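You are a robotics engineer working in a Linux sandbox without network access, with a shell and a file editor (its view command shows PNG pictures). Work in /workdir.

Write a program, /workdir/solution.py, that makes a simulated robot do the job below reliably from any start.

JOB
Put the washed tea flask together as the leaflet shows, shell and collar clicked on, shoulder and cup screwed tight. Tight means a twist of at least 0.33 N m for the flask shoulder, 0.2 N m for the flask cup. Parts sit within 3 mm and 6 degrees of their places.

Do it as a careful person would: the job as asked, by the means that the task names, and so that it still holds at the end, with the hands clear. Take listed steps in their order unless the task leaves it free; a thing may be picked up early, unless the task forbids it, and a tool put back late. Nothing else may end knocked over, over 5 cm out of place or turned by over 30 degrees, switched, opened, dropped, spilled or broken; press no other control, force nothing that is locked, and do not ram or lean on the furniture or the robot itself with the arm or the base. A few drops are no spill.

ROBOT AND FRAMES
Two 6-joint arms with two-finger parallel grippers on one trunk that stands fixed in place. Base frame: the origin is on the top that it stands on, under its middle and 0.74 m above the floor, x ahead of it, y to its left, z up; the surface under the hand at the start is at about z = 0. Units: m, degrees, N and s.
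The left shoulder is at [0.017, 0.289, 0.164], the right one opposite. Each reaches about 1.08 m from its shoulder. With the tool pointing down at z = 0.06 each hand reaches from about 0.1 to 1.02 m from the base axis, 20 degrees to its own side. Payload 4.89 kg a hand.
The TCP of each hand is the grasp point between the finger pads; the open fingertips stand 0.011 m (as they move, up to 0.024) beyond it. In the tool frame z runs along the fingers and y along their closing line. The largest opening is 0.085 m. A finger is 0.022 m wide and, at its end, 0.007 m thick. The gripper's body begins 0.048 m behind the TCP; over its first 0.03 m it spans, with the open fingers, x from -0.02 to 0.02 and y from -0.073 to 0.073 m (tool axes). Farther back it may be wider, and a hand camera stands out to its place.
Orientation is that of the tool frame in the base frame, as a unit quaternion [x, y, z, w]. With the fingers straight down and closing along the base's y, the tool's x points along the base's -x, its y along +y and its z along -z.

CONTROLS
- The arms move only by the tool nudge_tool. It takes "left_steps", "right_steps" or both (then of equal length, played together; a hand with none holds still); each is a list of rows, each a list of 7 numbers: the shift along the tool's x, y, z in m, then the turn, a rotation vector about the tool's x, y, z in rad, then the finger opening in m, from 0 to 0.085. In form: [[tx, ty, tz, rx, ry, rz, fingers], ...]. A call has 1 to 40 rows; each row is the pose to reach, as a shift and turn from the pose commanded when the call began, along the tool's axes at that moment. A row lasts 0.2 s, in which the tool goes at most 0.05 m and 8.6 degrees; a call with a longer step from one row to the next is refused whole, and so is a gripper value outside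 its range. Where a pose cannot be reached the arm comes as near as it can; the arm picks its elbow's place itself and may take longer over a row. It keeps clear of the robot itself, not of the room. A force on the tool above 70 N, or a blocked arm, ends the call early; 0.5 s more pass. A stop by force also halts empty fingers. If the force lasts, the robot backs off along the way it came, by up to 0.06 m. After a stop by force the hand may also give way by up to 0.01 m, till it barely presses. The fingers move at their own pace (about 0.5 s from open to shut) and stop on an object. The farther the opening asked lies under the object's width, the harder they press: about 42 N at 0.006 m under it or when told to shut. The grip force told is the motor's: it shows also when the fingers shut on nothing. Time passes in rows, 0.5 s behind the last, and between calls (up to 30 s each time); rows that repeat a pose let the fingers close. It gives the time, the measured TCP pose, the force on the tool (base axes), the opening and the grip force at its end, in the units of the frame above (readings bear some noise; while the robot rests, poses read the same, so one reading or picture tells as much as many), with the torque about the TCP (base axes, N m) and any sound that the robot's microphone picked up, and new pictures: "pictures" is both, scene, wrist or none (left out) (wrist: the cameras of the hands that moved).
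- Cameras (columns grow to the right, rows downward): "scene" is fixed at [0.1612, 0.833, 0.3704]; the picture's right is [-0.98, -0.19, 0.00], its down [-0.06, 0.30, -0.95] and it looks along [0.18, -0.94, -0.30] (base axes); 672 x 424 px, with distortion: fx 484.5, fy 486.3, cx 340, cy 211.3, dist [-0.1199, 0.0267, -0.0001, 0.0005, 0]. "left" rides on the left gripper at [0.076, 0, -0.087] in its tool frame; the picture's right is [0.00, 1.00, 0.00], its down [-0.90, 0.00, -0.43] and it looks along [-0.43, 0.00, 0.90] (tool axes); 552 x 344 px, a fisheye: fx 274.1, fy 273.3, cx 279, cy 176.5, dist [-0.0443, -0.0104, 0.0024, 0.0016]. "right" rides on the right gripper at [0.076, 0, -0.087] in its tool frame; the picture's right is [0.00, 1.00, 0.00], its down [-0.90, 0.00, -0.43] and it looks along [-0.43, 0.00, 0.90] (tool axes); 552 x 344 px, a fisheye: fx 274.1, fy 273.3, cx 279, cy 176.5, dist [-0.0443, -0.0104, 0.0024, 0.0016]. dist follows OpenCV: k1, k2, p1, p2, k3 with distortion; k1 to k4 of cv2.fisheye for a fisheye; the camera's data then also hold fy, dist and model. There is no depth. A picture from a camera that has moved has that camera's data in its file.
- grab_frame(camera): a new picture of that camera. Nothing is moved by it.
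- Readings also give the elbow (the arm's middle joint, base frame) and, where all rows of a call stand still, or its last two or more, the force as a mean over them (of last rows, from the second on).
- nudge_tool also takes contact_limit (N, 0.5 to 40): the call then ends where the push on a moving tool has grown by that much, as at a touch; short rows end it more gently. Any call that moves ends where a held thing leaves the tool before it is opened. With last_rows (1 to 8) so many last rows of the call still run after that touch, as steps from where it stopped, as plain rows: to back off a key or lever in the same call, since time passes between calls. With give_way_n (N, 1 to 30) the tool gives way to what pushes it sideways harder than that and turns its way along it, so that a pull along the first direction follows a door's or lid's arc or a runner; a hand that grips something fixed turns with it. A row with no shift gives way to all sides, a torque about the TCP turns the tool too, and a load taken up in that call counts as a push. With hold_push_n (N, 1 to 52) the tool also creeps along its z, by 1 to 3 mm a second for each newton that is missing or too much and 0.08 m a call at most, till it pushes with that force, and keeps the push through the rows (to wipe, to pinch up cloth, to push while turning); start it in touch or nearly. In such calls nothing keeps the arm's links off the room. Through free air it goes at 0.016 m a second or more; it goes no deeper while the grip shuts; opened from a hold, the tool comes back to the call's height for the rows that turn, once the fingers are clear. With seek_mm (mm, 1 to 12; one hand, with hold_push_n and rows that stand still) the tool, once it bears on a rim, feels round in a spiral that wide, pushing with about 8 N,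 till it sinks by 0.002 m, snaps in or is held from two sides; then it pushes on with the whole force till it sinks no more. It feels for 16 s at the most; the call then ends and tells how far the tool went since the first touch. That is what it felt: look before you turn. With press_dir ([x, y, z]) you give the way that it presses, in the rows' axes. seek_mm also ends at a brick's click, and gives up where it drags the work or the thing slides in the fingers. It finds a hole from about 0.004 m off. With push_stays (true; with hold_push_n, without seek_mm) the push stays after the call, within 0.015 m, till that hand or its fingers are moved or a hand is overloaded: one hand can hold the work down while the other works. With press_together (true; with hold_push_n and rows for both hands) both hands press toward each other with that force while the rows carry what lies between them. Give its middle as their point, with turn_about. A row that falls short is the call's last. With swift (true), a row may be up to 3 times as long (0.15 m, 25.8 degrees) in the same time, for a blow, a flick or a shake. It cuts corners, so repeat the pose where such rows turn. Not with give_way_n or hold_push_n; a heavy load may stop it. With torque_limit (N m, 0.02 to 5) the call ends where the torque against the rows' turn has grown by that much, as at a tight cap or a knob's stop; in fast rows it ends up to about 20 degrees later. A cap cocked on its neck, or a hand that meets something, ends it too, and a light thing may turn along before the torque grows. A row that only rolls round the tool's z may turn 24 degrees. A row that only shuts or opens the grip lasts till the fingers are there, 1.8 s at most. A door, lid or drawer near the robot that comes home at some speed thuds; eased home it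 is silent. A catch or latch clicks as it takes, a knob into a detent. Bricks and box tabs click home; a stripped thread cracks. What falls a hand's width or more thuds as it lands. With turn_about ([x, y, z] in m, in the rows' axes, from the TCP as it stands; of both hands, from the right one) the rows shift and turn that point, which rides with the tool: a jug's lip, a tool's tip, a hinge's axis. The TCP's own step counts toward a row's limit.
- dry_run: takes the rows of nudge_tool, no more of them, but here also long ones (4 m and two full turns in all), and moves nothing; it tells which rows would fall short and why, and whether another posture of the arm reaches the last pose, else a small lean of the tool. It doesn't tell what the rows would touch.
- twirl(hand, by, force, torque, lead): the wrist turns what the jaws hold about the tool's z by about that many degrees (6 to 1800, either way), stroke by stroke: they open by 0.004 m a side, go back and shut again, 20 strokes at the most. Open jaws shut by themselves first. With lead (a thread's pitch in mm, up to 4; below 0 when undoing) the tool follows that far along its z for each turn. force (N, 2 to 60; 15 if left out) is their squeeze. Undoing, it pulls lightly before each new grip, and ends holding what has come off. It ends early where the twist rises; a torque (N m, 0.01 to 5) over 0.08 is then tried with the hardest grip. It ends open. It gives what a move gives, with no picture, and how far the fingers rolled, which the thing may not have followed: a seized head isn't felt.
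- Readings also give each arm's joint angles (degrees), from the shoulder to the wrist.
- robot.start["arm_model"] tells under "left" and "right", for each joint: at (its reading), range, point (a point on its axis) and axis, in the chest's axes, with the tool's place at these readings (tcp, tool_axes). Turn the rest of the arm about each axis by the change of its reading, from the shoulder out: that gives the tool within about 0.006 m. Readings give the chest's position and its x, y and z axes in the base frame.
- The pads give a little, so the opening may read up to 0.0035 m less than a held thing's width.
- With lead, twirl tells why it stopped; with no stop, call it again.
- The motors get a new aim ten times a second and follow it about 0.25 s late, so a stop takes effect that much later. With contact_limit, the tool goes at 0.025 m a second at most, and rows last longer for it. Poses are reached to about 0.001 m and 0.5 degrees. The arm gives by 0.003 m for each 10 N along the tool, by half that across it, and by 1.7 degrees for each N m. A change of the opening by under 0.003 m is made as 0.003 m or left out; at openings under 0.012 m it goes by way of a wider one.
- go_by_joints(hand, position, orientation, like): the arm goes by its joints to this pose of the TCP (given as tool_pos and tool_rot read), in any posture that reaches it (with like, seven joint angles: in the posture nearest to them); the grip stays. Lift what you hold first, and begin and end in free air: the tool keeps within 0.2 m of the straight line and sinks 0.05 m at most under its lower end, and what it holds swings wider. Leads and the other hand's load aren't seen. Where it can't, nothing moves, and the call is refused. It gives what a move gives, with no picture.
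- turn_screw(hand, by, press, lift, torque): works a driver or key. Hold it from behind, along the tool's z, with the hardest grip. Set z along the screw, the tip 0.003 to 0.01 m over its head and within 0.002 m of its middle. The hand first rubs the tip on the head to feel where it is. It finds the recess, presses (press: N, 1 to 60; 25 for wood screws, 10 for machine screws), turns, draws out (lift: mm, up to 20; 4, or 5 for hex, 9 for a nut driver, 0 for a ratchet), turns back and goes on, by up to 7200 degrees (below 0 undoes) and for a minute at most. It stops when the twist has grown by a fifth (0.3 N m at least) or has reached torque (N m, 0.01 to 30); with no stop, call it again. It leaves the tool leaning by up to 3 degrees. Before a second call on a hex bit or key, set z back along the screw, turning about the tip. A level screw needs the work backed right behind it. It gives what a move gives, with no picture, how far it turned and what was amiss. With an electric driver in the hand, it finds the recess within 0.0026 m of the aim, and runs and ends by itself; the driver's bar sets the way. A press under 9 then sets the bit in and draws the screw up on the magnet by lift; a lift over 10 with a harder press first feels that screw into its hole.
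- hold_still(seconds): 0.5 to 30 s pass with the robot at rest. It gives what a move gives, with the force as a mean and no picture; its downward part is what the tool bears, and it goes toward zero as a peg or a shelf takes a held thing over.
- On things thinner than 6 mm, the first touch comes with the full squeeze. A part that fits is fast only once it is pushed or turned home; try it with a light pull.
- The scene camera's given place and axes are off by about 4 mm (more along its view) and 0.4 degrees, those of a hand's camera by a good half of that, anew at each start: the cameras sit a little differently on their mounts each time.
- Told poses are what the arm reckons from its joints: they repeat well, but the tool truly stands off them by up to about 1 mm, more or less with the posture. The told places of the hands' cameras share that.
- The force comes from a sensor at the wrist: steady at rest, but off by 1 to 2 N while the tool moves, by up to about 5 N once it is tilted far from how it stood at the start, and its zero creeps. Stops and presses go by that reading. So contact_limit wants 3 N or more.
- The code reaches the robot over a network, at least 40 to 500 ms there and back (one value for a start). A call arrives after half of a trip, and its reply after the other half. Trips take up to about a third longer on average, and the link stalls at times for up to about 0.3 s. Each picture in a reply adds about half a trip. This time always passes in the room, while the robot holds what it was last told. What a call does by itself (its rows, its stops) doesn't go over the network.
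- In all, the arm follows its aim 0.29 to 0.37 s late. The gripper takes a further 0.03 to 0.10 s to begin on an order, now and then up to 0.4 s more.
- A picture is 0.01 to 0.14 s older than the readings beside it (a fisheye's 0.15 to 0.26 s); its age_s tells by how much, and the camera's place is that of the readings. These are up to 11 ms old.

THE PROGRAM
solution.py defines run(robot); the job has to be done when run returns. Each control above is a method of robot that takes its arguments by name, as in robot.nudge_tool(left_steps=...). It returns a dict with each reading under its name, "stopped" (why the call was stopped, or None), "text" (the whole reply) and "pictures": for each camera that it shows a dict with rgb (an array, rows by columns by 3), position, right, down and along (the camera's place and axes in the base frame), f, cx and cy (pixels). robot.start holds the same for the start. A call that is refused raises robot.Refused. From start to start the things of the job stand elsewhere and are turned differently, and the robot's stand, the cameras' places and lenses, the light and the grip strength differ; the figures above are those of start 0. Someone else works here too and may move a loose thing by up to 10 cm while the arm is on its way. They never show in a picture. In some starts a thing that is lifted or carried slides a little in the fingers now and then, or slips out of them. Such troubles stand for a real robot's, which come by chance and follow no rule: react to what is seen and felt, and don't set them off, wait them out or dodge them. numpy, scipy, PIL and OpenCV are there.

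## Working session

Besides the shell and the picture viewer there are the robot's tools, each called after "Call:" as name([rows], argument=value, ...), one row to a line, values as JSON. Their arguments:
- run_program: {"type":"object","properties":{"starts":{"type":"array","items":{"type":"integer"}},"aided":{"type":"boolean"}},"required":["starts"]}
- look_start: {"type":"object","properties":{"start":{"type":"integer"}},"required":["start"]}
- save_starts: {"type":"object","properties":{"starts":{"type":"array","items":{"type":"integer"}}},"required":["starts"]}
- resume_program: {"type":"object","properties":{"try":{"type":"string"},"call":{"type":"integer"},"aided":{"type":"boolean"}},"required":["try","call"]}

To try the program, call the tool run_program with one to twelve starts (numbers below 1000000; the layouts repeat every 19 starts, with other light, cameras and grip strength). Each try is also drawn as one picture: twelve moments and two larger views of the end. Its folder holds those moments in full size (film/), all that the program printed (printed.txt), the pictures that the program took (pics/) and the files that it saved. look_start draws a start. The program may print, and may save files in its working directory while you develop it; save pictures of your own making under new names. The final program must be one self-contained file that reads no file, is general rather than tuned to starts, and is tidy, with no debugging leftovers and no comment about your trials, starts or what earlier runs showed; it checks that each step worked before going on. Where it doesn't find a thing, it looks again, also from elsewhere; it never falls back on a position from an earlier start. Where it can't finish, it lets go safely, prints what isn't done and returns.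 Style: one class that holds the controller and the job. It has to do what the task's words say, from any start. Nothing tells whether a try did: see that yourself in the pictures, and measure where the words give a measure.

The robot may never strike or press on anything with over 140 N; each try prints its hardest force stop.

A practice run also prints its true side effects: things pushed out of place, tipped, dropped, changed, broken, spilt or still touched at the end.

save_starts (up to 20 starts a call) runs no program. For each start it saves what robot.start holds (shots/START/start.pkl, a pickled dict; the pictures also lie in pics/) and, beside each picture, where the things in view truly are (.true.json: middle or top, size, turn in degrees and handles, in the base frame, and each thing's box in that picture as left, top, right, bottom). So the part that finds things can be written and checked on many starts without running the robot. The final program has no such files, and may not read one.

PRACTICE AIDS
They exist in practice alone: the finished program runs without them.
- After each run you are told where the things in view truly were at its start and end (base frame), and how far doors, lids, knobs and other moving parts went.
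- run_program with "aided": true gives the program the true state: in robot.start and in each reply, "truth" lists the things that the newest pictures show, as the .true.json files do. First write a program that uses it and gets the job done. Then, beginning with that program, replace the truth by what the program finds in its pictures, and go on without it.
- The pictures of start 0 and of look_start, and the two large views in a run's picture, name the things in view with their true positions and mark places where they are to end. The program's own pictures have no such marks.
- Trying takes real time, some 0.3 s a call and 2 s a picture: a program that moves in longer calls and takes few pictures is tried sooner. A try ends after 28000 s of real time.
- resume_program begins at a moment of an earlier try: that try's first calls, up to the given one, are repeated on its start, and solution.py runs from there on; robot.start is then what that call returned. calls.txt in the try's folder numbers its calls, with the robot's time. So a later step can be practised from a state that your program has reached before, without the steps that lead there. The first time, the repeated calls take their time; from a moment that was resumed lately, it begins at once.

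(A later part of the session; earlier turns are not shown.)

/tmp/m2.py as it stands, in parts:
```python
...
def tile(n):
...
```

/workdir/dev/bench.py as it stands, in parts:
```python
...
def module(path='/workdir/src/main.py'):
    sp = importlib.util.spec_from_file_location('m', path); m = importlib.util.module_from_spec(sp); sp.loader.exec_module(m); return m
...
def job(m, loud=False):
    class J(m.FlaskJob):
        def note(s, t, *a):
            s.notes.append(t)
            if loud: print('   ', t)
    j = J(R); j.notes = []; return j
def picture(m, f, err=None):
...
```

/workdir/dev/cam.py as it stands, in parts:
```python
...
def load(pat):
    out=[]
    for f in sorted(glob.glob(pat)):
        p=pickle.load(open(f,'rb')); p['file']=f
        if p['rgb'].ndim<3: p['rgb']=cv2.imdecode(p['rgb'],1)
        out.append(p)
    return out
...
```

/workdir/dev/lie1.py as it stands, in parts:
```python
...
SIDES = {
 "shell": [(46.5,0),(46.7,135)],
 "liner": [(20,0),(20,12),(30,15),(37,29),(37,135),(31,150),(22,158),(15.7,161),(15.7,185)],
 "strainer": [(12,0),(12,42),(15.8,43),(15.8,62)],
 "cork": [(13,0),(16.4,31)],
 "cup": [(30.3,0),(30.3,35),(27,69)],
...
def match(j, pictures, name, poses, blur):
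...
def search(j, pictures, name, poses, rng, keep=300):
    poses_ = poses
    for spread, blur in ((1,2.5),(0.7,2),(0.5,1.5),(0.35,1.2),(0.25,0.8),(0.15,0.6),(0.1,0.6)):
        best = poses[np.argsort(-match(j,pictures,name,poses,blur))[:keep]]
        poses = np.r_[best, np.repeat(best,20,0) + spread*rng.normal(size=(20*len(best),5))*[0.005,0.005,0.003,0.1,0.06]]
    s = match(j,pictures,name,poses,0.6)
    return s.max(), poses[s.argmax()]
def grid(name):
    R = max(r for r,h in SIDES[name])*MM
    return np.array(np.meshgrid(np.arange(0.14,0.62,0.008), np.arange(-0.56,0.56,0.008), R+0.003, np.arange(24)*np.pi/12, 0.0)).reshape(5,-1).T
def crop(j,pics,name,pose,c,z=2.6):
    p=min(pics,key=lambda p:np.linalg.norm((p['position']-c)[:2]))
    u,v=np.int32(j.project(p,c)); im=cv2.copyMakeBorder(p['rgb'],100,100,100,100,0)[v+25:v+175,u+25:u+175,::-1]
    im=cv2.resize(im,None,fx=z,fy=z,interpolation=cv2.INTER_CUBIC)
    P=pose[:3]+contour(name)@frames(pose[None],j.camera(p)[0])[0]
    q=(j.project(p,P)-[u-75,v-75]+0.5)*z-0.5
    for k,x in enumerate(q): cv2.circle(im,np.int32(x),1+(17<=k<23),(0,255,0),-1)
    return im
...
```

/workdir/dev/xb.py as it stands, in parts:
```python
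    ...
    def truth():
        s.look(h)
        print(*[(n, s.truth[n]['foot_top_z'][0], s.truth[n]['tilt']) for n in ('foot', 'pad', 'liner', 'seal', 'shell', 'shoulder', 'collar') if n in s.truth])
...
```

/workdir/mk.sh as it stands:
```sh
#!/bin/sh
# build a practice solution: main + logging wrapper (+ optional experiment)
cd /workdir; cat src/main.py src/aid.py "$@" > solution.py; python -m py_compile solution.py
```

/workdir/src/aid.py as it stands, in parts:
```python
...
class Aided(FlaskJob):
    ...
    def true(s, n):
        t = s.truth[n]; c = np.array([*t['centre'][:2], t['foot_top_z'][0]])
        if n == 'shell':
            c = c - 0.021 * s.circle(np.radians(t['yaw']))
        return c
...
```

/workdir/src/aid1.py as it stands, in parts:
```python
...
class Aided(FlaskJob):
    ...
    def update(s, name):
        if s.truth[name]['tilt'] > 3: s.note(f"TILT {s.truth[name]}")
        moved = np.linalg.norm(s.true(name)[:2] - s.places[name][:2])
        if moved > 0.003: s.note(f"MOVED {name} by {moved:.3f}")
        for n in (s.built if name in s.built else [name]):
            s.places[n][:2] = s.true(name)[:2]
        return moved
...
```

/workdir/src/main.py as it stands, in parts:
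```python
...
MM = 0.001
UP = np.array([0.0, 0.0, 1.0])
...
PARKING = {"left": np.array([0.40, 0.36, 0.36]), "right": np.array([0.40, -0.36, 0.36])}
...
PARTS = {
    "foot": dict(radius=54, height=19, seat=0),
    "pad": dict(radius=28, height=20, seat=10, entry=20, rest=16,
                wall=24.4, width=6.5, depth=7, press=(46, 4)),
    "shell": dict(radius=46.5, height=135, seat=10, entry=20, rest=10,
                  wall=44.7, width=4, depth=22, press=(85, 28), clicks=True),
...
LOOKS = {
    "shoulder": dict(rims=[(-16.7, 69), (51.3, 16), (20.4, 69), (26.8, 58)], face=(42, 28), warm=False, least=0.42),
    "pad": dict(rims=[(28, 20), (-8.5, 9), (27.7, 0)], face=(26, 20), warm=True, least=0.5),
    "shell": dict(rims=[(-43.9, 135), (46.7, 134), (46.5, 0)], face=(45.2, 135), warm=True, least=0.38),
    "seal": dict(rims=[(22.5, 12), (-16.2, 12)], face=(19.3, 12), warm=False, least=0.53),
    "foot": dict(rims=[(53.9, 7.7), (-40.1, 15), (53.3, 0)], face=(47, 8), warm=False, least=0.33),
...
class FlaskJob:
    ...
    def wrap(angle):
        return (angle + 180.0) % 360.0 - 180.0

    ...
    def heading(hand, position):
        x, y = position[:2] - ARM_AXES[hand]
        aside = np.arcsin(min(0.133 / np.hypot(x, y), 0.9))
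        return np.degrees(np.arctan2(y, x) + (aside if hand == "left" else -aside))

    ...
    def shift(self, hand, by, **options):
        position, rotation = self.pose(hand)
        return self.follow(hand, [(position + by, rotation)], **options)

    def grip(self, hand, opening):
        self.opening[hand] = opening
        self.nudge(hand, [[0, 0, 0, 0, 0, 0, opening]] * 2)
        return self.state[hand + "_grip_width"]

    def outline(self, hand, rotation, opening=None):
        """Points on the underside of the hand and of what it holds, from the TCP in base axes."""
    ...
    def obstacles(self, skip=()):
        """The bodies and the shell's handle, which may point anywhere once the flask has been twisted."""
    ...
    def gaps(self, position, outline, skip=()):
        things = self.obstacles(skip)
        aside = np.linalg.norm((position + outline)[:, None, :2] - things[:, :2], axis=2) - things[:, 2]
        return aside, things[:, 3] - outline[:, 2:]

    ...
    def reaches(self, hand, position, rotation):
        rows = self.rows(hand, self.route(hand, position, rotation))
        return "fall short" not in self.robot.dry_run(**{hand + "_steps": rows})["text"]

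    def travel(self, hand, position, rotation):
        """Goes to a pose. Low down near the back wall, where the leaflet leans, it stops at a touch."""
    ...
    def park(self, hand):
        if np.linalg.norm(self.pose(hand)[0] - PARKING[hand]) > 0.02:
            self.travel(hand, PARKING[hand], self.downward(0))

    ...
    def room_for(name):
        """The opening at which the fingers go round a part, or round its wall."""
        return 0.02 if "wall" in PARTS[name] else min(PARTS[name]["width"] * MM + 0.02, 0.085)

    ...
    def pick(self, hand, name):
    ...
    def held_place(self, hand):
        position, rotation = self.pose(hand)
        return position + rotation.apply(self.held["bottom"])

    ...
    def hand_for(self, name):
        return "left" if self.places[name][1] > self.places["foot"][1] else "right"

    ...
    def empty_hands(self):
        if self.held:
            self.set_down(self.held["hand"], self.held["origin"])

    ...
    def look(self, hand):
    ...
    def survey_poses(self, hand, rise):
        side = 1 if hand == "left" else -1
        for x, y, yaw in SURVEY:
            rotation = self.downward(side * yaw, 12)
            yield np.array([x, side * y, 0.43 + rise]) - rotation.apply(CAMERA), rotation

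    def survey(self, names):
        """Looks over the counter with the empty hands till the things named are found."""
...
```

View /workdir/view/m.png

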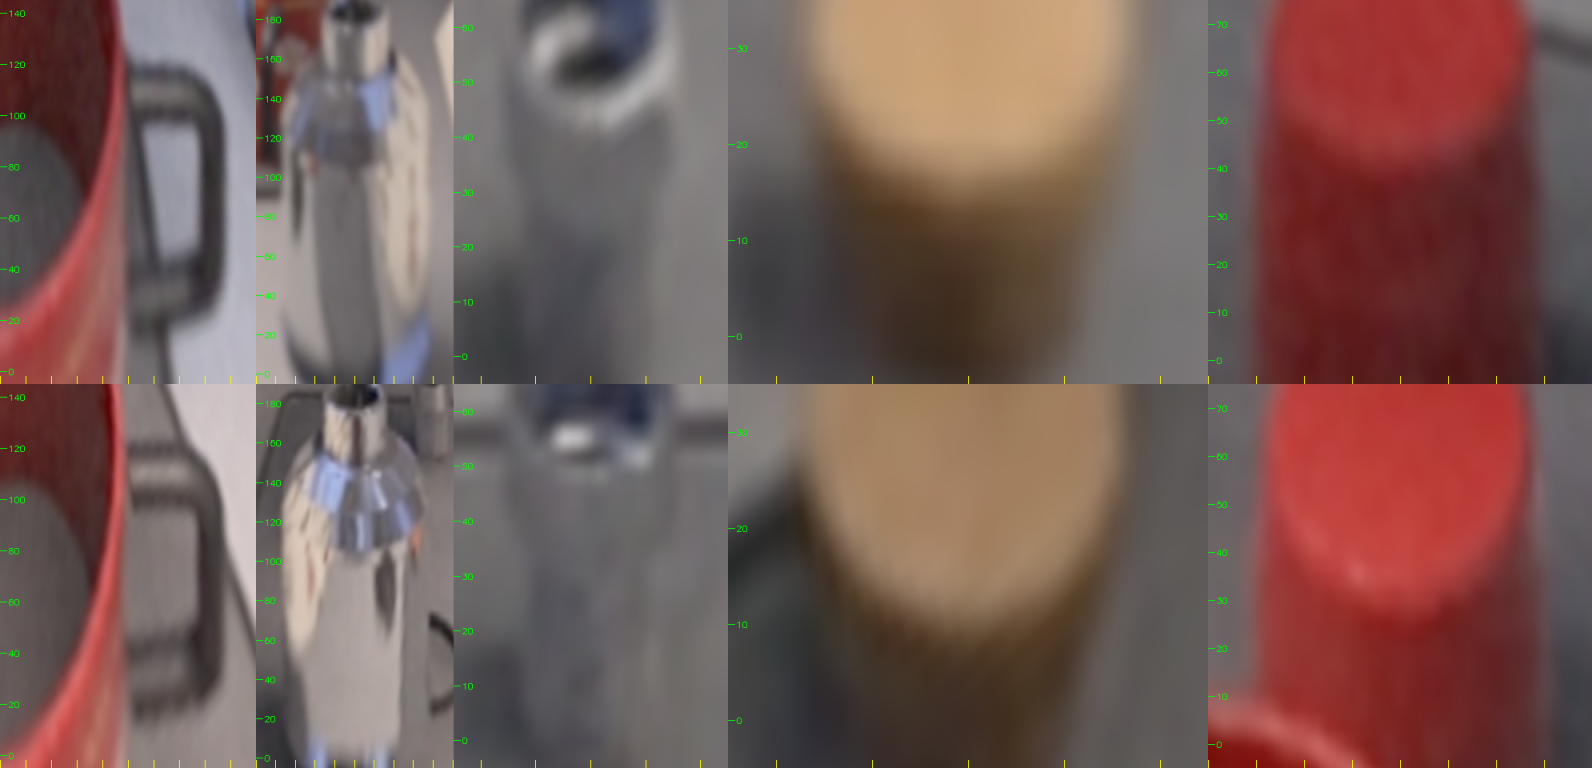

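```bash
cd /workdir && cat > dev/xt.py <<'E'

def tip(s, h, name, rng):
    p, r = s.pose(h); H = PARTS[name]['height'] * MM; R = PARTS[name]['radius'] * MM
    bottom = s.held_place(h); base = s.held['origin'][2] if 'origin' in s.held else 0.004
    ang = dict(liner=25, shell=45, strainer=45, cork=62, cup=60)[name]
    for _ in range(30):
        az = rng.uniform(-np.pi, np.pi); d = np.array([np.cos(az), np.sin(az), 0])
        yaw = s.wrap(np.degrees(az)); 
        if name in ('liner', 'shell'): spin = 0
        else: spin = yaw - s.yaw(h, p, r)
        if name not in ('liner', 'shell') and abs(s.wrap(yaw - s.heading(h, p))) > 140: continue
        rot = Rotation.from_rotvec(np.radians(ang) * np.cross(UP, d)) * Rotation.from_euler('z', spin, degrees=True) * r
        b = np.array([*bottom[:2], base + R * np.sin(np.radians(ang)) + 0.012])
        pos = b - rot.apply(s.held['bottom'])
        aside, heights = s.gaps(pos, np.r_[s.outline(h, rot), rot.apply([[0, 0, -0.15], [0, 0, -0.25]])])
        things = s.obstacles(); path = b + np.outer(np.linspace(0, H, 6), d)
        free = (np.linalg.norm(path[:, None, :2] - things[:, :2], axis=2) - things[:, 2]).min() - R
        if aside[heights > pos[2] - 0.02].min(initial=1) < 0.01 or free < -0.005 or (pos - rot.apply([0, 0, 0.25]))[0] > 0.6 or path[-1, 0] > 0.6: continue
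        if s.reaches(h, pos, rot): break
    else: raise RuntimeError('no way to tip')
    s.shift(h, 0.12 * UP); s.travel(h, pos, rot)
    s.held = None; s.grip(h, min(s.room_for(name) + 0.02, 0.085) if name != 'shell' else 0.03)
    s.shift(h, -0.05 * rot.apply([0, 0, 1])); s.shift(h, (0.36 - s.pose(h)[0][2]) * UP)
    s.state = s.robot.hold_still(seconds=3)
E
cat > dev/xe.py <<'E'

def run(robot):
    s = Aided(robot); s.limit = 2000
    rng = np.random.default_rng(int(1e6 * abs(robot.start['left_tool_pos'][0] + robot.start['right_tool_pos'][1])))
    for hand in PARKING: s.shift(hand, max(0.36 - s.pose(hand)[0][2], 0.001) * UP)
    s.survey(list(LOOKS))
    s.note = lambda *a: None
    for name in ('cup', 'cork', 'strainer', 'liner', 'shell'):
      for again in range(2):
        try:
            h = s.hand_for(name); s.park('right' if h == 'left' else 'left')
            s.places[name] = s.true(name)
            if s.truth[name]['tilt'] > 5: break
            s.pick(h, name); tip(s, h, name, rng); s.park(h); s.look(h)
            t = s.truth[name]; s.places[name] = np.array([*t['centre'][:2], 0.004]); break
        except (RuntimeError, robot.Refused) as e:
            print(name, 'trouble', e); s.empty_hands(); s.park(h); s.look(h)
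    for hand in PARKING: s.park(hand)
    for hand in PARKING:
        for pose in s.survey_poses(hand, 0):
            s.travel(hand, *pose); name = 'after'; s.look(hand)
        s.park(hand)
    print({n: t['tilt'] for n, t in s.truth.items() if t.get('tilt') and n in PARTS})
E
./mk.sh dev/xt.py dev/xe.py; python - <<'E'
import pickle,glob,numpy as np
f=glob.glob('/workdir/shots/*/start.pkl')[0]; d=pickle.load(open(f,'rb'))
for h in ('left','right'):
    a=d['arm_model'][h]; print(h, a if not isinstance(a,dict) else {k:v for k,v in a.items()})
E
```

```text
left {'at': [15.64, 6.18, 0.0, 85.66, 91.94, 90.01, 15.69], 'range': [[-170.0, 170.0], [-95.0, 112.0], [0.0, 0.0], [2.0, 164.0], [-66.0, 273.0], [-170.0, 170.0], [-175.0, 175.0]], 'point': [[0.06, 0.42, 0.0], [0.0228, 0.2871, 0.0], [0.0228, 0.2871, 0.0], [0.1022, 0.4009, 0.4226], [0.4795, 0.2953, 0.41], [0.4452, 0.173, 0.41], [0.5417, 0.146, 0.3102]], 'axis': [[0.0, 0.0, -1.0], [0.2696, 0.963, 0.0], [0.0, 0.0, 0.0], [0.2696, 0.963, 0.0], [-0.2696, -0.963, 0.0], [0.963, -0.2696, 0.0018], [-0.0018, 0.0003, 1.0]], 'slides': [False, False, False, False, False, False, False], 'tcp': [0.542, 0.146, 0.1681], 'tool_axes': [[-1.0, -0.001, -0.0018], [-0.001, 1.0, -0.0003], [0.0018, -0.0003, -1.0]]}
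right {'at': [-2.86, -3.32, 0.0, 92.83, 89.51, 90.0, -2.87], 'range': [[-170.0, 170.0], [-95.0, 112.0], [0.0, 0.0], [2.0, 164.0], [-66.0, 273.0], [-170.0, 170.0], [-175.0, 175.0]], 'point': [[0.06, -0.42, 0.0], [0.0669, -0.2822, 0.0], [0.0669, -0.2822, 0.0], [0.0358, -0.4118, 0.4243], [0.4273, -0.4313, 0.4277], [0.4336, -0.3045, 0.4277], [0.5335, -0.3095, 0.3277]], 'axis': [[0.0, 0.0, 1.0], [0.0498, 0.9988, 0.0], [0.0, 0.0, 0.0], [0.0498, 0.9988, 0.0], [-0.0498, -0.9988, 0.0], [-0.9988, 0.0498, -0.0001], [0.0001, 0.0001, -1.0]], 'slides': [False, False, False, False, False, False, False], 'tcp': [0.5335, -0.3094, 0.1857], 'tool_axes': [[-1.0, -0.0002, -0.0001], [-0.0002, 1.0, 0.0001], [0.0001, 0.0001, -1.0]]}
```

Call:
run_program(starts=[206,207,208,209,210,211], aided=true)

```text
start 206: the program crashed; ended at 202 s after 111 calls; force stops 0; side effects: teaflask cup on the floor; picture: runs/081_start206/film.png
truly, at the start (base frame, m): flask foot middle [0.361, 0.03, 0.01], turned -93.0 degrees; liner pad middle [0.272, 0.174, 0.014], turned -90.0 degrees; flask liner middle [0.489, 0.008, 0.093], turned 167.0 degrees; neck seal middle [0.306, 0.396, 0.01], turned 20.0 degrees; tea strainer middle [0.312, 0.254, 0.035], turned -136.0 degrees; flask cork middle [0.497, 0.254, 0.02], turned -8.0 degrees; flask shell middle [0.415, -0.181, 0.072], turned 142.0 degrees; flask shoulder middle [0.266, -0.145, 0.039], turned -96.0 degrees; pouring collar middle [0.239, -0.258, 0.012], turned -96.0 degrees; flask cup middle [0.408, -0.358, 0.039], turned -175.0 degrees; tea flask leaflet middle [0.686, 0.046, 0.133], turned -89.0 degrees; grey draining tray middle [0.341, -0.238, 0.006], turned -96.0 degrees; grey draining tray middle [0.4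, 0.265, 0.007], turned -90.0 degrees
truly, at the end (base frame, m): flask foot middle [0.361, 0.03, 0.01], turned -93.0 degrees; liner pad middle [0.272, 0.174, 0.014], turned -90.0 degrees; flask liner middle [0.489, 0.008, 0.093], turned 167.0 degrees; neck seal middle [0.306, 0.396, 0.01], turned 20.0 degrees; tea strainer middle [0.317, 0.295, 0.018], turned -4.0 degrees; flask cork middle [0.488, 0.233, 0.019], turned -165.0 degrees; flask shell middle [0.415, -0.181, 0.072], turned 142.0 degrees; flask shoulder middle [0.266, -0.145, 0.039], turned -96.0 degrees; pouring collar middle [0.239, -0.258, 0.012], turned -96.0 degrees; grey draining tray middle [0.4, 0.265, 0.007], turned -90.0 degrees; purple towel middle [0.345, 0.688, 0.015], its own corners [[0.396, 0.649, 0.001], [0.367, 0.741, 0.001], [0.263, 0.779, 0.002], [0.305, 0.533, 0.012]], 44% lying open; grey draining tray middle [0.341, -0.238, 0.006], turned -96.0 degrees
strainer trouble the left hand did not get where it should
Traceback (most recent call last):
  File "solution.py", line 1155, in run
    s.pick(h, name); tip(s, h, name, rng); s.park(h); s.look(h)
                                           ~~~~~~^^^
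  File "solution.py", line 268, in park
    self.travel(hand, PARKING[hand], self.downward(0))
    ~~~~~~~~~~~^^^^^^^^^^^^^^^^^^^^^^^^^^^^^^^^^^^^^^^
  File "solution.py", line 257, in travel
    raise RuntimeError(f"the {hand} hand did not get where it should")
RuntimeError: the left hand did not get where it should

During handling of the above exception, another exception occurred:

Traceback (most recent call last):
  File "solution.py", line 1158, in run
    print(name, 'trouble', e); s.empty_hands(); s.park(h); s.look(h)
                                                ~~~~~~^^^
  File "solution.py", line 268, in park
    self.travel(hand, PARKING[hand], self.downward(0))
    ~~~~~~~~~~~^^^^^^^^^^^^^^^^^^^^^^^^^^^^^^^^^^^^^^^
  File "solution.py", line 257, in travel
    raise RuntimeError(f"the {hand} hand did not get where it should")
RuntimeError: the left hand did not get where it should

start 207: the program crashed; ended at 225 s after 130 calls; force stops 0; side effects: none; picture: runs/081_start207/film.png
truly, at the start (base frame, m): flask foot middle [0.389, -0.094, 0.01], turned -93.0 degrees; liner pad middle [0.343, 0.072, 0.014], turned 89.0 degrees; flask liner middle [0.505, 0.044, 0.097], turned -58.0 degrees; neck seal middle [0.375, 0.296, 0.01], turned 174.0 degrees; tea strainer middle [0.44, 0.261, 0.035], turned -111.0 degrees; flask cork middle [0.489, 0.173, 0.02], turned 178.0 degrees; flask shell middle [0.458, -0.257, 0.072], turned -136.0 degrees; flask shoulder middle [0.298, -0.246, 0.039], turned -92.0 degrees; pouring collar middle [0.278, -0.36, 0.012], turned -92.0 degrees; flask cup middle [0.425, -0.416, 0.039], turned 44.0 degrees; tea flask leaflet middle [0.685, -0.139, 0.133], turned -90.0 degrees; grey draining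 tray middle [0.4, 0.165, 0.007], turned -90.0 degrees; grey draining tray middle [0.38, -0.334, 0.006], turned -92.0 degrees
truly, at the end (base frame, m): flask foot middle [0.389, -0.094, 0.01], turned -93.0 degrees; liner pad middle [0.343, 0.072, 0.014], turned 89.0 degrees; flask liner middle [0.504, 0.045, 0.097], turned -58.0 degrees; neck seal middle [0.375, 0.296, 0.01], turned 174.0 degrees; tea strainer middle [0.45, 0.298, 0.021], turned -13.0 degrees; flask cork middle [0.484, 0.194, 0.019], turned 17.0 degrees; flask shell middle [0.458, -0.257, 0.072], turned -136.0 degrees; flask shoulder middle [0.298, -0.246, 0.039], turned -92.0 degrees; pouring collar middle [0.278, -0.36, 0.012], turned -92.0 degrees; flask cup middle [0.43, -0.462, 0.036], turned -158.0 degrees; grey draining tray middle [0.38, -0.334, 0.006], turned -92.0 degrees; grey draining tray middle [0.4, 0.165, 0.007], turned -90.0 degrees; purple towel middle [0.345, 0.588, 0.015], its own corners [[0.396, 0.549, 0.001], [0.367, 0.641, 0.001], [0.263, 0.679, 0.002], [0.306, 0.433, 0.012]], 44% lying open
liner trouble the liner slipped out of the fingers
Traceback (most recent call last):
  File "solution.py", line 1152, in run
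    h = s.hand_for(name); s.park('right' if h == 'left' else 'left')
  File "solution.py", line 567, in hand_for
    return "left" if self.places[name][1] > self.places["foot"][1] else "right"
                     ~~~~~~~~~~~^^^^^^
KeyError: 'liner'

start 208: the program ran to its end; ended at 330 s after 195 calls; force stops 0; side effects: teaflask cup on the floor; picture: runs/081_start208/film.png
truly, at the start (base frame, m): flask foot middle [0.344, -0.079, 0.01], turned -84.0 degrees; liner pad middle [0.309, 0.064, 0.014], turned -86.0 degrees; flask liner middle [0.484, -0.081, 0.093], turned 29.0 degrees; neck seal middle [0.289, 0.285, 0.01], turned -88.0 degrees; tea strainer middle [0.435, 0.316, 0.035], turned -141.0 degrees; flask cork middle [0.346, 0.223, 0.02], turned 155.0 degrees; flask shell middle [0.424, -0.272, 0.072], turned 84.0 degrees; flask shoulder middle [0.261, -0.279, 0.039], turned -82.0 degrees; pouring collar middle [0.261, -0.395, 0.012], turned -82.0 degrees; flask cup middle [0.378, -0.452, 0.039], turned -42.0 degrees; tea flask leaflet middle [0.691, -0.087, 0.133], turned -92.0 degrees; grey draining tray middle [0.356, -0.352, 0.006], turned -82.0 degrees; grey draining tray middle [0.393, 0.17, 0.007], turned -86.0 degrees
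truly, at the end (base frame, m): flask foot middle [0.344, -0.079, 0.01], turned -84.0 degrees; liner pad middle [0.309, 0.064, 0.014], turned -86.0 degrees; flask liner middle [0.57, -0.184, 0.036], turned 6.0 degrees; neck seal middle [0.289, 0.285, 0.01], turned -88.0 degrees; tea strainer middle [0.43, 0.338, 0.021], turned 15.0 degrees; flask cork middle [0.334, 0.207, 0.019], turned -4.0 degrees; flask shell middle [0.476, -0.214, 0.061], turned 118.0 degrees; flask shoulder middle [0.261, -0.279, 0.039], turned -82.0 degrees; pouring collar middle [0.261, -0.395, 0.012], turned -82.0 degrees; grey draining tray middle [0.356, -0.352, 0.006], turned -82.0 degrees; grey draining tray middle [0.393, 0.17, 0.007], turned -86.0 degrees; purple towel middle [0.345, 0.588, 0.015], its own corners [[0.396, 0.549, 0.001], [0.367, 0.641, 0.001], [0.263, 0.679, 0.002], [0.306, 0.433, 0.012]], 44% lying open
{'liner': 90, 'strainer': 102, 'cork': 75, 'shell': 65, 'cup': 180}

start 209: the program ran to its end; ended at 385 s after 195 calls; force stops 0; side effects: none; picture: runs/081_start209/film.png
truly, at the start (base frame, m): flask foot middle [0.287, -0.057, 0.01], turned -97.0 degrees; liner pad middle [0.26, 0.115, 0.014], turned -90.0 degrees; flask liner middle [0.457, -0.023, 0.093], turned 5.0 degrees; neck seal middle [0.341, 0.32, 0.01], turned 156.0 degrees; tea strainer middle [0.337, 0.239, 0.035], turned -88.0 degrees; flask cork middle [0.387, 0.253, 0.02], turned -75.0 degrees; flask shell middle [0.397, -0.238, 0.072], turned -81.0 degrees; flask shoulder middle [0.209, -0.228, 0.039], turned -87.0 degrees; pouring collar middle [0.201, -0.344, 0.012], turned -87.0 degrees; flask cup middle [0.329, -0.405, 0.039], turned -13.0 degrees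; tea flask leaflet middle [0.64, -0.016, 0.133], turned -92.0 degrees; grey draining tray middle [0.35, 0.215, 0.007], turned -90.0 degrees
truly, at the end (base frame, m): flask foot middle [0.287, -0.057, 0.01], turned -97.0 degrees; liner pad middle [0.26, 0.115, 0.014], turned -90.0 degrees; flask liner middle [0.314, 0.023, 0.043], turned -134.0 degrees; neck seal middle [0.341, 0.32, 0.01], turned 156.0 degrees; tea strainer middle [0.303, 0.213, 0.018], turned 122.0 degrees; flask cork middle [0.401, 0.267, 0.019], turned -46.0 degrees; flask shell middle [0.443, -0.276, 0.07], turned -66.0 degrees; flask shoulder middle [0.209, -0.228, 0.039], turned -87.0 degrees; pouring collar middle [0.201, -0.344, 0.012], turned -87.0 degrees; flask cup middle [0.383, -0.392, 0.035], turned 155.0 degrees; grey draining tray middle [0.299, -0.308, 0.006], turned -87.0 degrees; grey draining tray middle [0.35, 0.215, 0.007], turned -90.0 degrees
{'liner': 84, 'strainer': 85, 'cork': 75, 'shell': 45, 'cup': 95}

start 210: the program ran to its end; ended at 345 s after 194 calls; force stops 1, the hardest at 79 N; side effects: none; picture: runs/081_start210/film.png
truly, at the start (base frame, m): flask foot middle [0.288, -0.08, 0.01], turned 175.0 degrees; liner pad middle [0.25, 0.067, 0.014], turned -88.0 degrees; flask liner middle [0.365, 0.051, 0.097], turned 125.0 degrees; neck seal middle [0.418, 0.287, 0.01], turned 88.0 degrees; tea strainer middle [0.311, 0.169, 0.035], turned 60.0 degrees; flask cork middle [0.311, 0.23, 0.02], turned 79.0 degrees; flask shell middle [0.398, -0.286, 0.072], turned -33.0 degrees; flask shoulder middle [0.236, -0.264, 0.039], turned -87.0 degrees; pouring collar middle [0.227, -0.38, 0.012], turned -87.0 degrees; flask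 cup middle [0.334, -0.434, 0.039], turned -67.0 degrees; tea flask leaflet middle [0.63, -0.15, 0.133], turned -90.0 degrees; grey draining tray middle [0.325, -0.345, 0.006], turned -87.0 degrees; grey draining tray middle [0.337, 0.17, 0.007], turned -88.0 degrees
truly, at the end (base frame, m): flask foot middle [0.288, -0.08, 0.01], turned 175.0 degrees; liner pad middle [0.25, 0.067, 0.014], turned -88.0 degrees; flask liner middle [0.473, 0.112, 0.045], turned 135.0 degrees; neck seal middle [0.418, 0.287, 0.01], turned 88.0 degrees; tea strainer middle [0.282, 0.139, 0.018], turned 141.0 degrees; flask cork middle [0.33, 0.218, 0.019], turned 107.0 degrees; flask shell middle [0.416, -0.406, 0.04], turned 17.0 degrees; flask shoulder middle [0.236, -0.264, 0.039], turned -87.0 degrees; pouring collar middle [0.227, -0.38, 0.012], turned -87.0 degrees; flask cup middle [0.336, -0.465, 0.034], turned -153.0 degrees; grey draining tray middle [0.325, -0.345, 0.006], turned -87.0 degrees; grey draining tray middle [0.337, 0.17, 0.007], turned -88.0 degrees; tea flask leaflet middle [0.63, -0.15, 0.133], turned -90.0 degrees; purple towel middle [0.295, 0.588, 0.015], its own corners [[0.346, 0.549, 0.001], [0.317, 0.641, 0.001], [0.213, 0.679, 0.002], [0.256, 0.433, 0.012]], 44% lying open
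cup trouble the right hand did not get where it should
{'liner': 86, 'strainer': 85, 'cork': 75, 'shell': 90, 'cup': 95}

start 211: the program ran to its end; ended at 354 s after 196 calls; force stops 1, the hardest at 70 N; side effects: none; picture: runs/081_start211/film.png
truly, at the start (base frame, m): flask foot middle [0.35, 0.068, 0.01], turned -95.0 degrees; liner pad middle [0.371, 0.197, 0.014], turned 92.0 degrees; flask liner middle [0.495, 0.21, 0.097], turned 96.0 degrees; neck seal middle [0.489, 0.326, 0.01], turned 78.0 degrees; tea strainer middle [0.301, 0.421, 0.035], turned -77.0 degrees; flask cork middle [0.378, 0.372, 0.02], turned 7.0 degrees; flask shell middle [0.43, -0.122, 0.072], turned -1.0 degrees; flask shoulder middle [0.293, -0.09, 0.039], turned -91.0 degrees; pouring collar middle [0.277, -0.205, 0.012], turned -91.0 degrees; flask cup middle [0.424, -0.304, 0.039], turned -169.0 degrees; tea flask leaflet middle [0.691, 0.063, 0.133], turned -88.0 degrees; grey draining tray middle [0.377, -0.176, 0.006], turned -91.0 degrees; grey draining tray middle [0.4, 0.315, 0.007], turned -90.0 degrees
truly, at the end (base frame, m): flask foot middle [0.35, 0.068, 0.01], turned -95.0 degrees; liner pad middle [0.371, 0.197, 0.014], turned 92.0 degrees; flask liner middle [0.54, 0.327, 0.044], turned 143.0 degrees; neck seal middle [0.489, 0.326, 0.01], turned 79.0 degrees; tea strainer middle [0.343, 0.421, 0.018], turned -70.0 degrees; flask cork middle [0.383, 0.39, 0.019], turned 116.0 degrees; flask shell middle [0.476, -0.236, 0.04], turned 37.0 degrees; flask shoulder middle [0.293, -0.09, 0.039], turned -91.0 degrees; pouring collar middle [0.277, -0.205, 0.012], turned -91.0 degrees; flask cup middle [0.406, -0.317,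 0.043], turned -178.0 degrees; grey draining tray middle [0.4, 0.315, 0.007], turned -90.0 degrees; grey draining tray middle [0.377, -0.176, 0.006], turned -91.0 degrees
cup trouble the right hand did not get where it should
{'liner': 87, 'strainer': 85, 'cork': 76, 'shell': 90, 'cup': 10}
```

```bash
cd /workdir && tail -5 runs/081_start206/calls.txt; cat > solution.py <<'E'
def run(robot):
    print('\n'.join(l[:200] for l in robot.start['text'].splitlines() if not l.startswith(('right', 'chest'))))
E
```

```text
107 196.0 s nudge_tool
108 196.9 s nudge_tool
109 200.5 s hold_still
110 201.5 s nudge_tool
111 202.4 s nudge_tool
```

View /workdir/runs/081_start206/film.png

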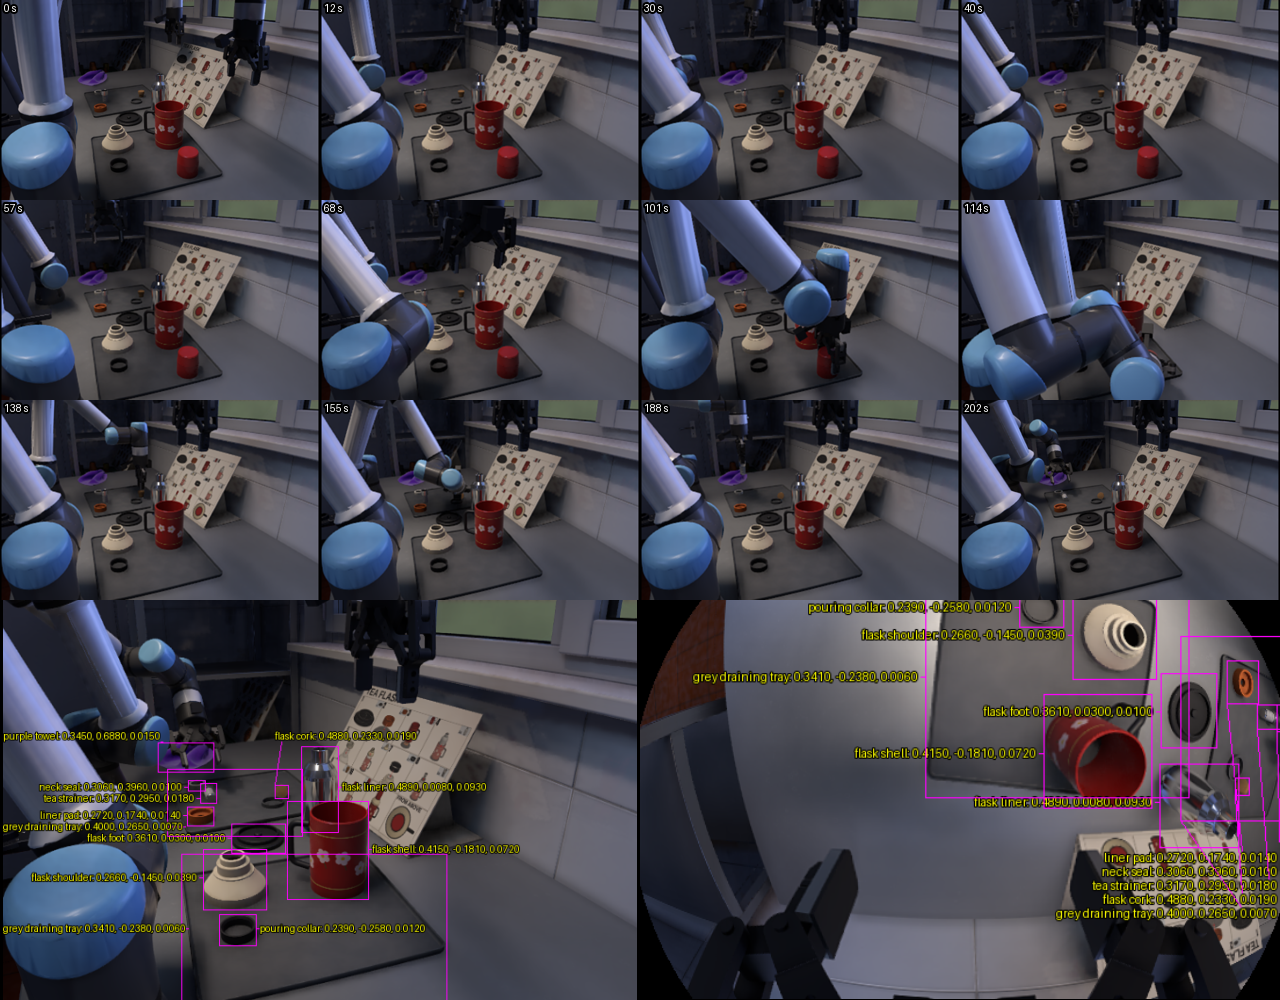

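Call:
resume_program(try="081_start206", call=110)

```text
start 206: the program ran to its end; ended at 201 s after 0 calls; force stops 0; side effects: teaflask cup on the floor; picture: runs/082_start206/film.png
truly, at the start (base frame, m): flask foot middle [0.361, 0.03, 0.01], turned -93.0 degrees; liner pad middle [0.272, 0.174, 0.014], turned -90.0 degrees; flask liner middle [0.489, 0.008, 0.093], turned 167.0 degrees; neck seal middle [0.306, 0.396, 0.01], turned 20.0 degrees; tea strainer middle [0.312, 0.254, 0.035], turned -136.0 degrees; flask cork middle [0.497, 0.254, 0.02], turned -8.0 degrees; flask shell middle [0.415, -0.181, 0.072], turned 142.0 degrees; flask shoulder middle [0.266, -0.145, 0.039], turned -96.0 degrees; pouring collar middle [0.239, -0.258, 0.012], turned -96.0 degrees; flask cup middle [0.408, -0.358, 0.039], turned -175.0 degrees; tea flask leaflet middle [0.686, 0.046, 0.133], turned -89.0 degrees; grey draining tray middle [0.341, -0.238, 0.006], turned -96.0 degrees; grey draining tray middle [0.4, 0.265, 0.007], turned -90.0 degrees
truly, at the end (base frame, m): flask foot middle [0.361, 0.03, 0.01], turned -93.0 degrees; liner pad middle [0.272, 0.174, 0.014], turned -90.0 degrees; flask liner middle [0.489, 0.008, 0.093], turned 167.0 degrees; neck seal middle [0.306, 0.396, 0.01], turned 20.0 degrees; tea strainer middle [0.317, 0.295, 0.018], turned -4.0 degrees; flask cork middle [0.488, 0.233, 0.019], turned -165.0 degrees; flask shell middle [0.415, -0.181, 0.072], turned 142.0 degrees; flask shoulder middle [0.266, -0.145, 0.039], turned -96.0 degrees; pouring collar middle [0.239, -0.258, 0.012], turned -96.0 degrees; grey draining tray middle [0.4, 0.265, 0.007], turned -90.0 degrees; purple towel middle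 [0.345, 0.688, 0.015], its own corners [[0.396, 0.649, 0.001], [0.367, 0.741, 0.001], [0.263, 0.779, 0.002], [0.305, 0.533, 0.012]], 44% lying open; grey draining tray middle [0.341, -0.238, 0.006], turned -96.0 degrees
time_s: 201.5
left_tool_pos: [0.311, 0.3243, 0.0975]
left_tool_rot: [0.657, -0.65, 0.271, 0.269]
left_ft_force: [-1.5, 1.0, -0.9]
left_torque: [-0.1, -0.24, 0.11]
left_grip_width: 0.0711
left_grip_force: 0.0
left_joint angles: [-47.7, -25.2, 0.0, 149.4, 88.0, 61.3, 33.3]
left_elbow: [-0.0571, 0.281, 0.548]
left hand out of reach, approached as far as the arm can: row 1 (row 1: the arm would meet the robot's body; short by 0.038 m and 0.0 degrees)
left joints allow a turn about the tool's z of: [40.0, -140.0]
```

```bash
cd /workdir && cat > dev/lie3.py <<'E'
import sys; sys.path.insert(0,'dev')
from lie1 import *
import lie1
m=module(); j=job(m)
data=[]
for r in ['079_start200','079_start201','079_start202','079_start205','081_start208','081_start209','081_start210','081_start211']:
    fs=sorted(glob.glob(f'runs/{r}/shot_*'))[-12:]
    pics=[picture(m,f) for f in fs]
    T={t['name'].split()[-1]:t for p in pics for t in p['truth']}
    for n in SIDES:
        if n in T and 70<T[n]['tilt']<110 and T[n]['centre'][2]>0: data.append((r,n,pics,T[n]))
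ims=[]
for r,n,pics,t in data:
    if n not in sys.argv[1:]: continue
    for p in pics: j.mounts[p['hand']]=p['mount']
    c=np.array(t['centre']); g=grid(n); g=g[np.linalg.norm(g[:,:2]-c[:2],axis=1)<0.04]
    s,pose=search(j,pics,n,g,np.random.default_rng(0))
    print(r,n,round(s,2),np.round((pose[:3]-c)*1e3),np.degrees(pose[3:]).round(),'tilt',t['tilt'])
    im=crop(j,pics,n,pose,c,6)[250:650,250:650]; ims.append(im)
while len(ims)%4: ims.append(ims[0]*0)
cv2.imwrite('view/m.png',np.vstack([np.hstack(ims[i:i+4]) for i in range(0,len(ims),4)]))
E
python dev/lie3.py strainer cork cup
```

```text
079_start200 strainer 0.38 [-1. -1.  1.] [62. -1.] tilt 100
079_start200 cup 0.71 [ 0. -1.  2.] [-0. -8.] tilt 95
081_start208 strainer 0.49 [-0. -1.  2.] [ 88. -11.] tilt 102
081_start208 cork 0.53 [ 0.  1. -1.] [231.   7.] tilt 75
081_start209 strainer 0.45 [1. 1. 4.] [215.  -2.] tilt 85
081_start209 cork 0.52 [1. 0. 0.] [40. 14.] tilt 75
081_start209 cup 0.66 [ 0.  1. -3.] [32.  3.] tilt 95
081_start210 strainer 0.49 [-3. -2.  2.] [238.  10.] tilt 85
081_start210 cork 0.57 [-0. -0.  1.] [326.  16.] tilt 75
081_start210 cup 0.46 [-2.  4.  3.] [294. -11.] tilt 95
081_start211 strainer 0.4 [-0. -0.  4.] [13.  4.] tilt 85
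081_start211 cork 0.48 [-0.  1. -2.] [78. 13.] tilt 76
```

View /workdir/view/m.png

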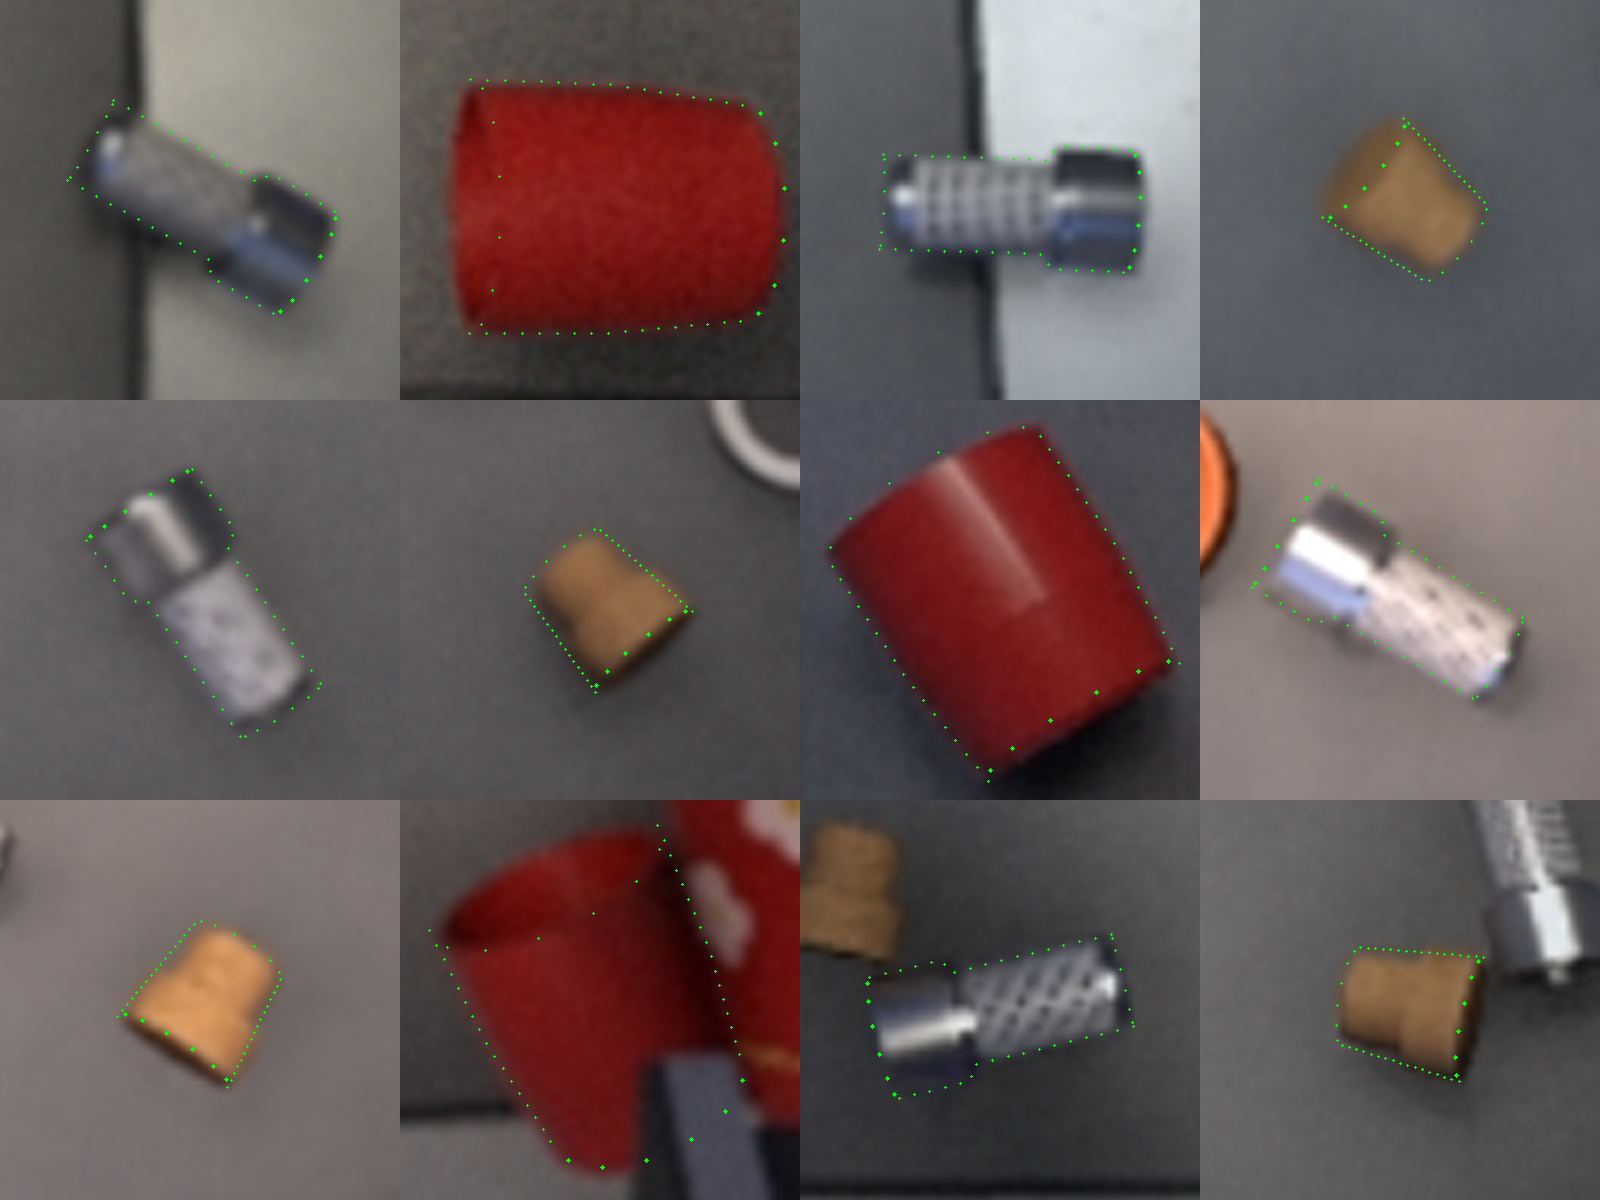

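```bash
cd /workdir && cat > dev/lie4.py <<'E'
import sys; sys.path.insert(0,'dev')
from lie1 import *
import lie1, functools
m=module()
SIDES.update({
 "strainer": [(9,0),(12.5,4),(12.5,39),(15.5,41),(15.8,62)],
 "cork": [(10.5,0),(12,15),(15.5,17),(16.4,31)],
 "cup": [(30.3,0),(30.3,36),(28,66),(26,69)],
})
def load():
    data=[]
    for r in ['072_start179','079_start200','079_start201','079_start202','079_start205','081_start208','081_start209','081_start210','081_start211']:
        fs=sorted(glob.glob(f'runs/{r}/shot_*'))
        fs=fs[-12:] if not r.startswith('072') else [f for f in fs if 'survey' in f][12:24]
        pics=[picture(m,f) for f in fs]; j=job(m)
        for p in pics: j.mounts[p['hand']]=p['mount']
        T={t['name'].split()[-1]:t for p in pics for t in p['truth']}
        for n in SIDES:
            if n in T and 70<T[n]['tilt']<110 and T[n]['centre'][2]>0: data.append((r,n,pics,T[n],j))
    return data
if __name__=='__main__':
  data=load()
  for n in sys.argv[1:]:
    own=[]
    for r,k,pics,t,j in data:
        if k!=n: continue
        c=np.array(t['centre']); yaws=np.radians(np.arange(0,360,0.5))
        P=np.c_[np.tile(c,(720,1)),yaws,np.full(720,np.radians(90-t['tilt']))]
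        own.append((j,[p for p in pics if np.linalg.norm((p['position']-c)[:2])<0.25],P[match(j,pics,n,P,0.6).argmax()]))
    rng=np.random.default_rng(0); J=rng.normal(size=(40,5))*[0.0007,0.0007,0.0007,0.015,0.01]
    f=lambda: np.mean([np.sort(match(j,pics,n,p+J,0.6))[-4:].mean() for j,pics,p in own])
    best=f(); print(n,'start',round(best,3)); prof=np.array(SIDES[n],float)
    for step in (2,1,0.5,0.5):
        for i in range(len(prof)):
            for k in (0,1):
                if k==1 and i in (0,len(prof)-1): continue
                for d in (-step,step):
                    q=prof.copy(); q[i,k]+=d*(1+k)
                    if (np.diff(q[:,1])<0.5).any(): continue
                    SIDES[n]=q; s=f()
                    if s>best: best,prof=s,q; break
    SIDES[n]=prof; print(n,round(best,3),prof.tolist())
    for r,k,pics,t,j in data:
        if k!=n: continue
        c=np.array(t['centre']); g=grid(n); g=g[np.linalg.norm(g[:,:2]-c[:2],axis=1)<0.04]
        s,pose=search(j,pics,n,g,np.random.default_rng(0))
        flip=g[np.cos(g[:,3]-pose[3])<-0.5]; s2,_=search(j,pics,n,flip,np.random.default_rng(0))
        print('  ',r,round(s,2),'flipped',round(s2,2),np.round((pose[:3]-c)*1e3),np.degrees(pose[3:]).round(),'rise',90-t['tilt'])
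E
(python dev/lie4.py strainer cork > /tmp/a.txt &  python dev/lie4.py cup liner > /tmp/b.txt; wait); cat /tmp/a.txt /tmp/b.txt
```

```text
strainer start 0.42
strainer 0.471 [[5.0, 0.0], [10.5, 5.0], [11.5, 37.0], [16.0, 42.0], [16.3, 62.0]]
   079_start200 0.45 flipped 0.41 [ 0. -0. -1.] [64. -4.] rise -10
   081_start208 0.56 flipped 0.34 [-0.  1. -0.] [ 89. -13.] rise -12
   081_start209 0.51 flipped 0.36 [-0. -0.  1.] [214.  -2.] rise 5
   081_start210 0.57 flipped 0.45 [-1. -2.  5.] [236.   4.] rise 5
   081_start211 0.45 flipped 0.35 [ 0. -0.  5.] [12.  4.] rise 5
cork start 0.545
cork 0.572 [[10.5, 0.0], [13.5, 13.0], [16.0, 18.0], [16.4, 31.0]]
   081_start208 0.59 flipped 0.35 [ 0.  1. -2.] [233.   9.] rise 15
   081_start209 0.59 flipped 0.36 [0. 0. 2.] [42. 13.] rise 15
   081_start210 0.63 flipped 0.38 [-1.  1.  0.] [325.  10.] rise 15
   081_start211 0.54 flipped 0.39 [-0.  0.  1.] [76. 10.] rise 14
cup start 0.583
cup 0.6 [[28.3, 0.0], [29.8, 38.0], [27.0, 65.0], [25.5, 69.0]]
   079_start200 0.73 flipped 0.7 [ 0. -1.  4.] [-0. -8.] rise -5
   081_start209 0.66 flipped 0.63 [ 0.  2. -0.] [31.  3.] rise -5
   081_start210 0.48 flipped 0.47 [-0.  0. -2.] [297.  -7.] rise -5
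liner start 0.412
liner 0.438 [[21.5, 0.0], [20.5, 8.0], [34.0, 15.0], [36.0, 25.0], [36.5, 139.0], [30.5, 150.0], [24.0, 158.0], [14.7, 161.0], [14.7, 185.0]]
   072_start179 0.52 flipped 0.35 [0. 2. 0.] [118.  -1.] rise 0
   079_start201 0.48 flipped 0.35 [-1. -0.  3.] [271.   1.] rise 0
   079_start202 0.48 flipped 0.36 [-0. -0.  2.] [52. -1.] rise -2
   079_start205 0.49 flipped 0.34 [ 1. -0. -0.] [340.   4.] rise 4
   081_start208 0.32 flipped 0.27 [-1.  0. -1.] [275.  -1.] rise 0
   081_start209 0.56 flipped 0.41 [1. 0. 2.] [133.   6.] rise 6
   081_start210 0.47 flipped 0.35 [ 0. -1.  2.] [44.  3.] rise 4
   081_start211 0.35 flipped 0.28 [ 1. -0. -2.] [68.  6.] rise 3
```

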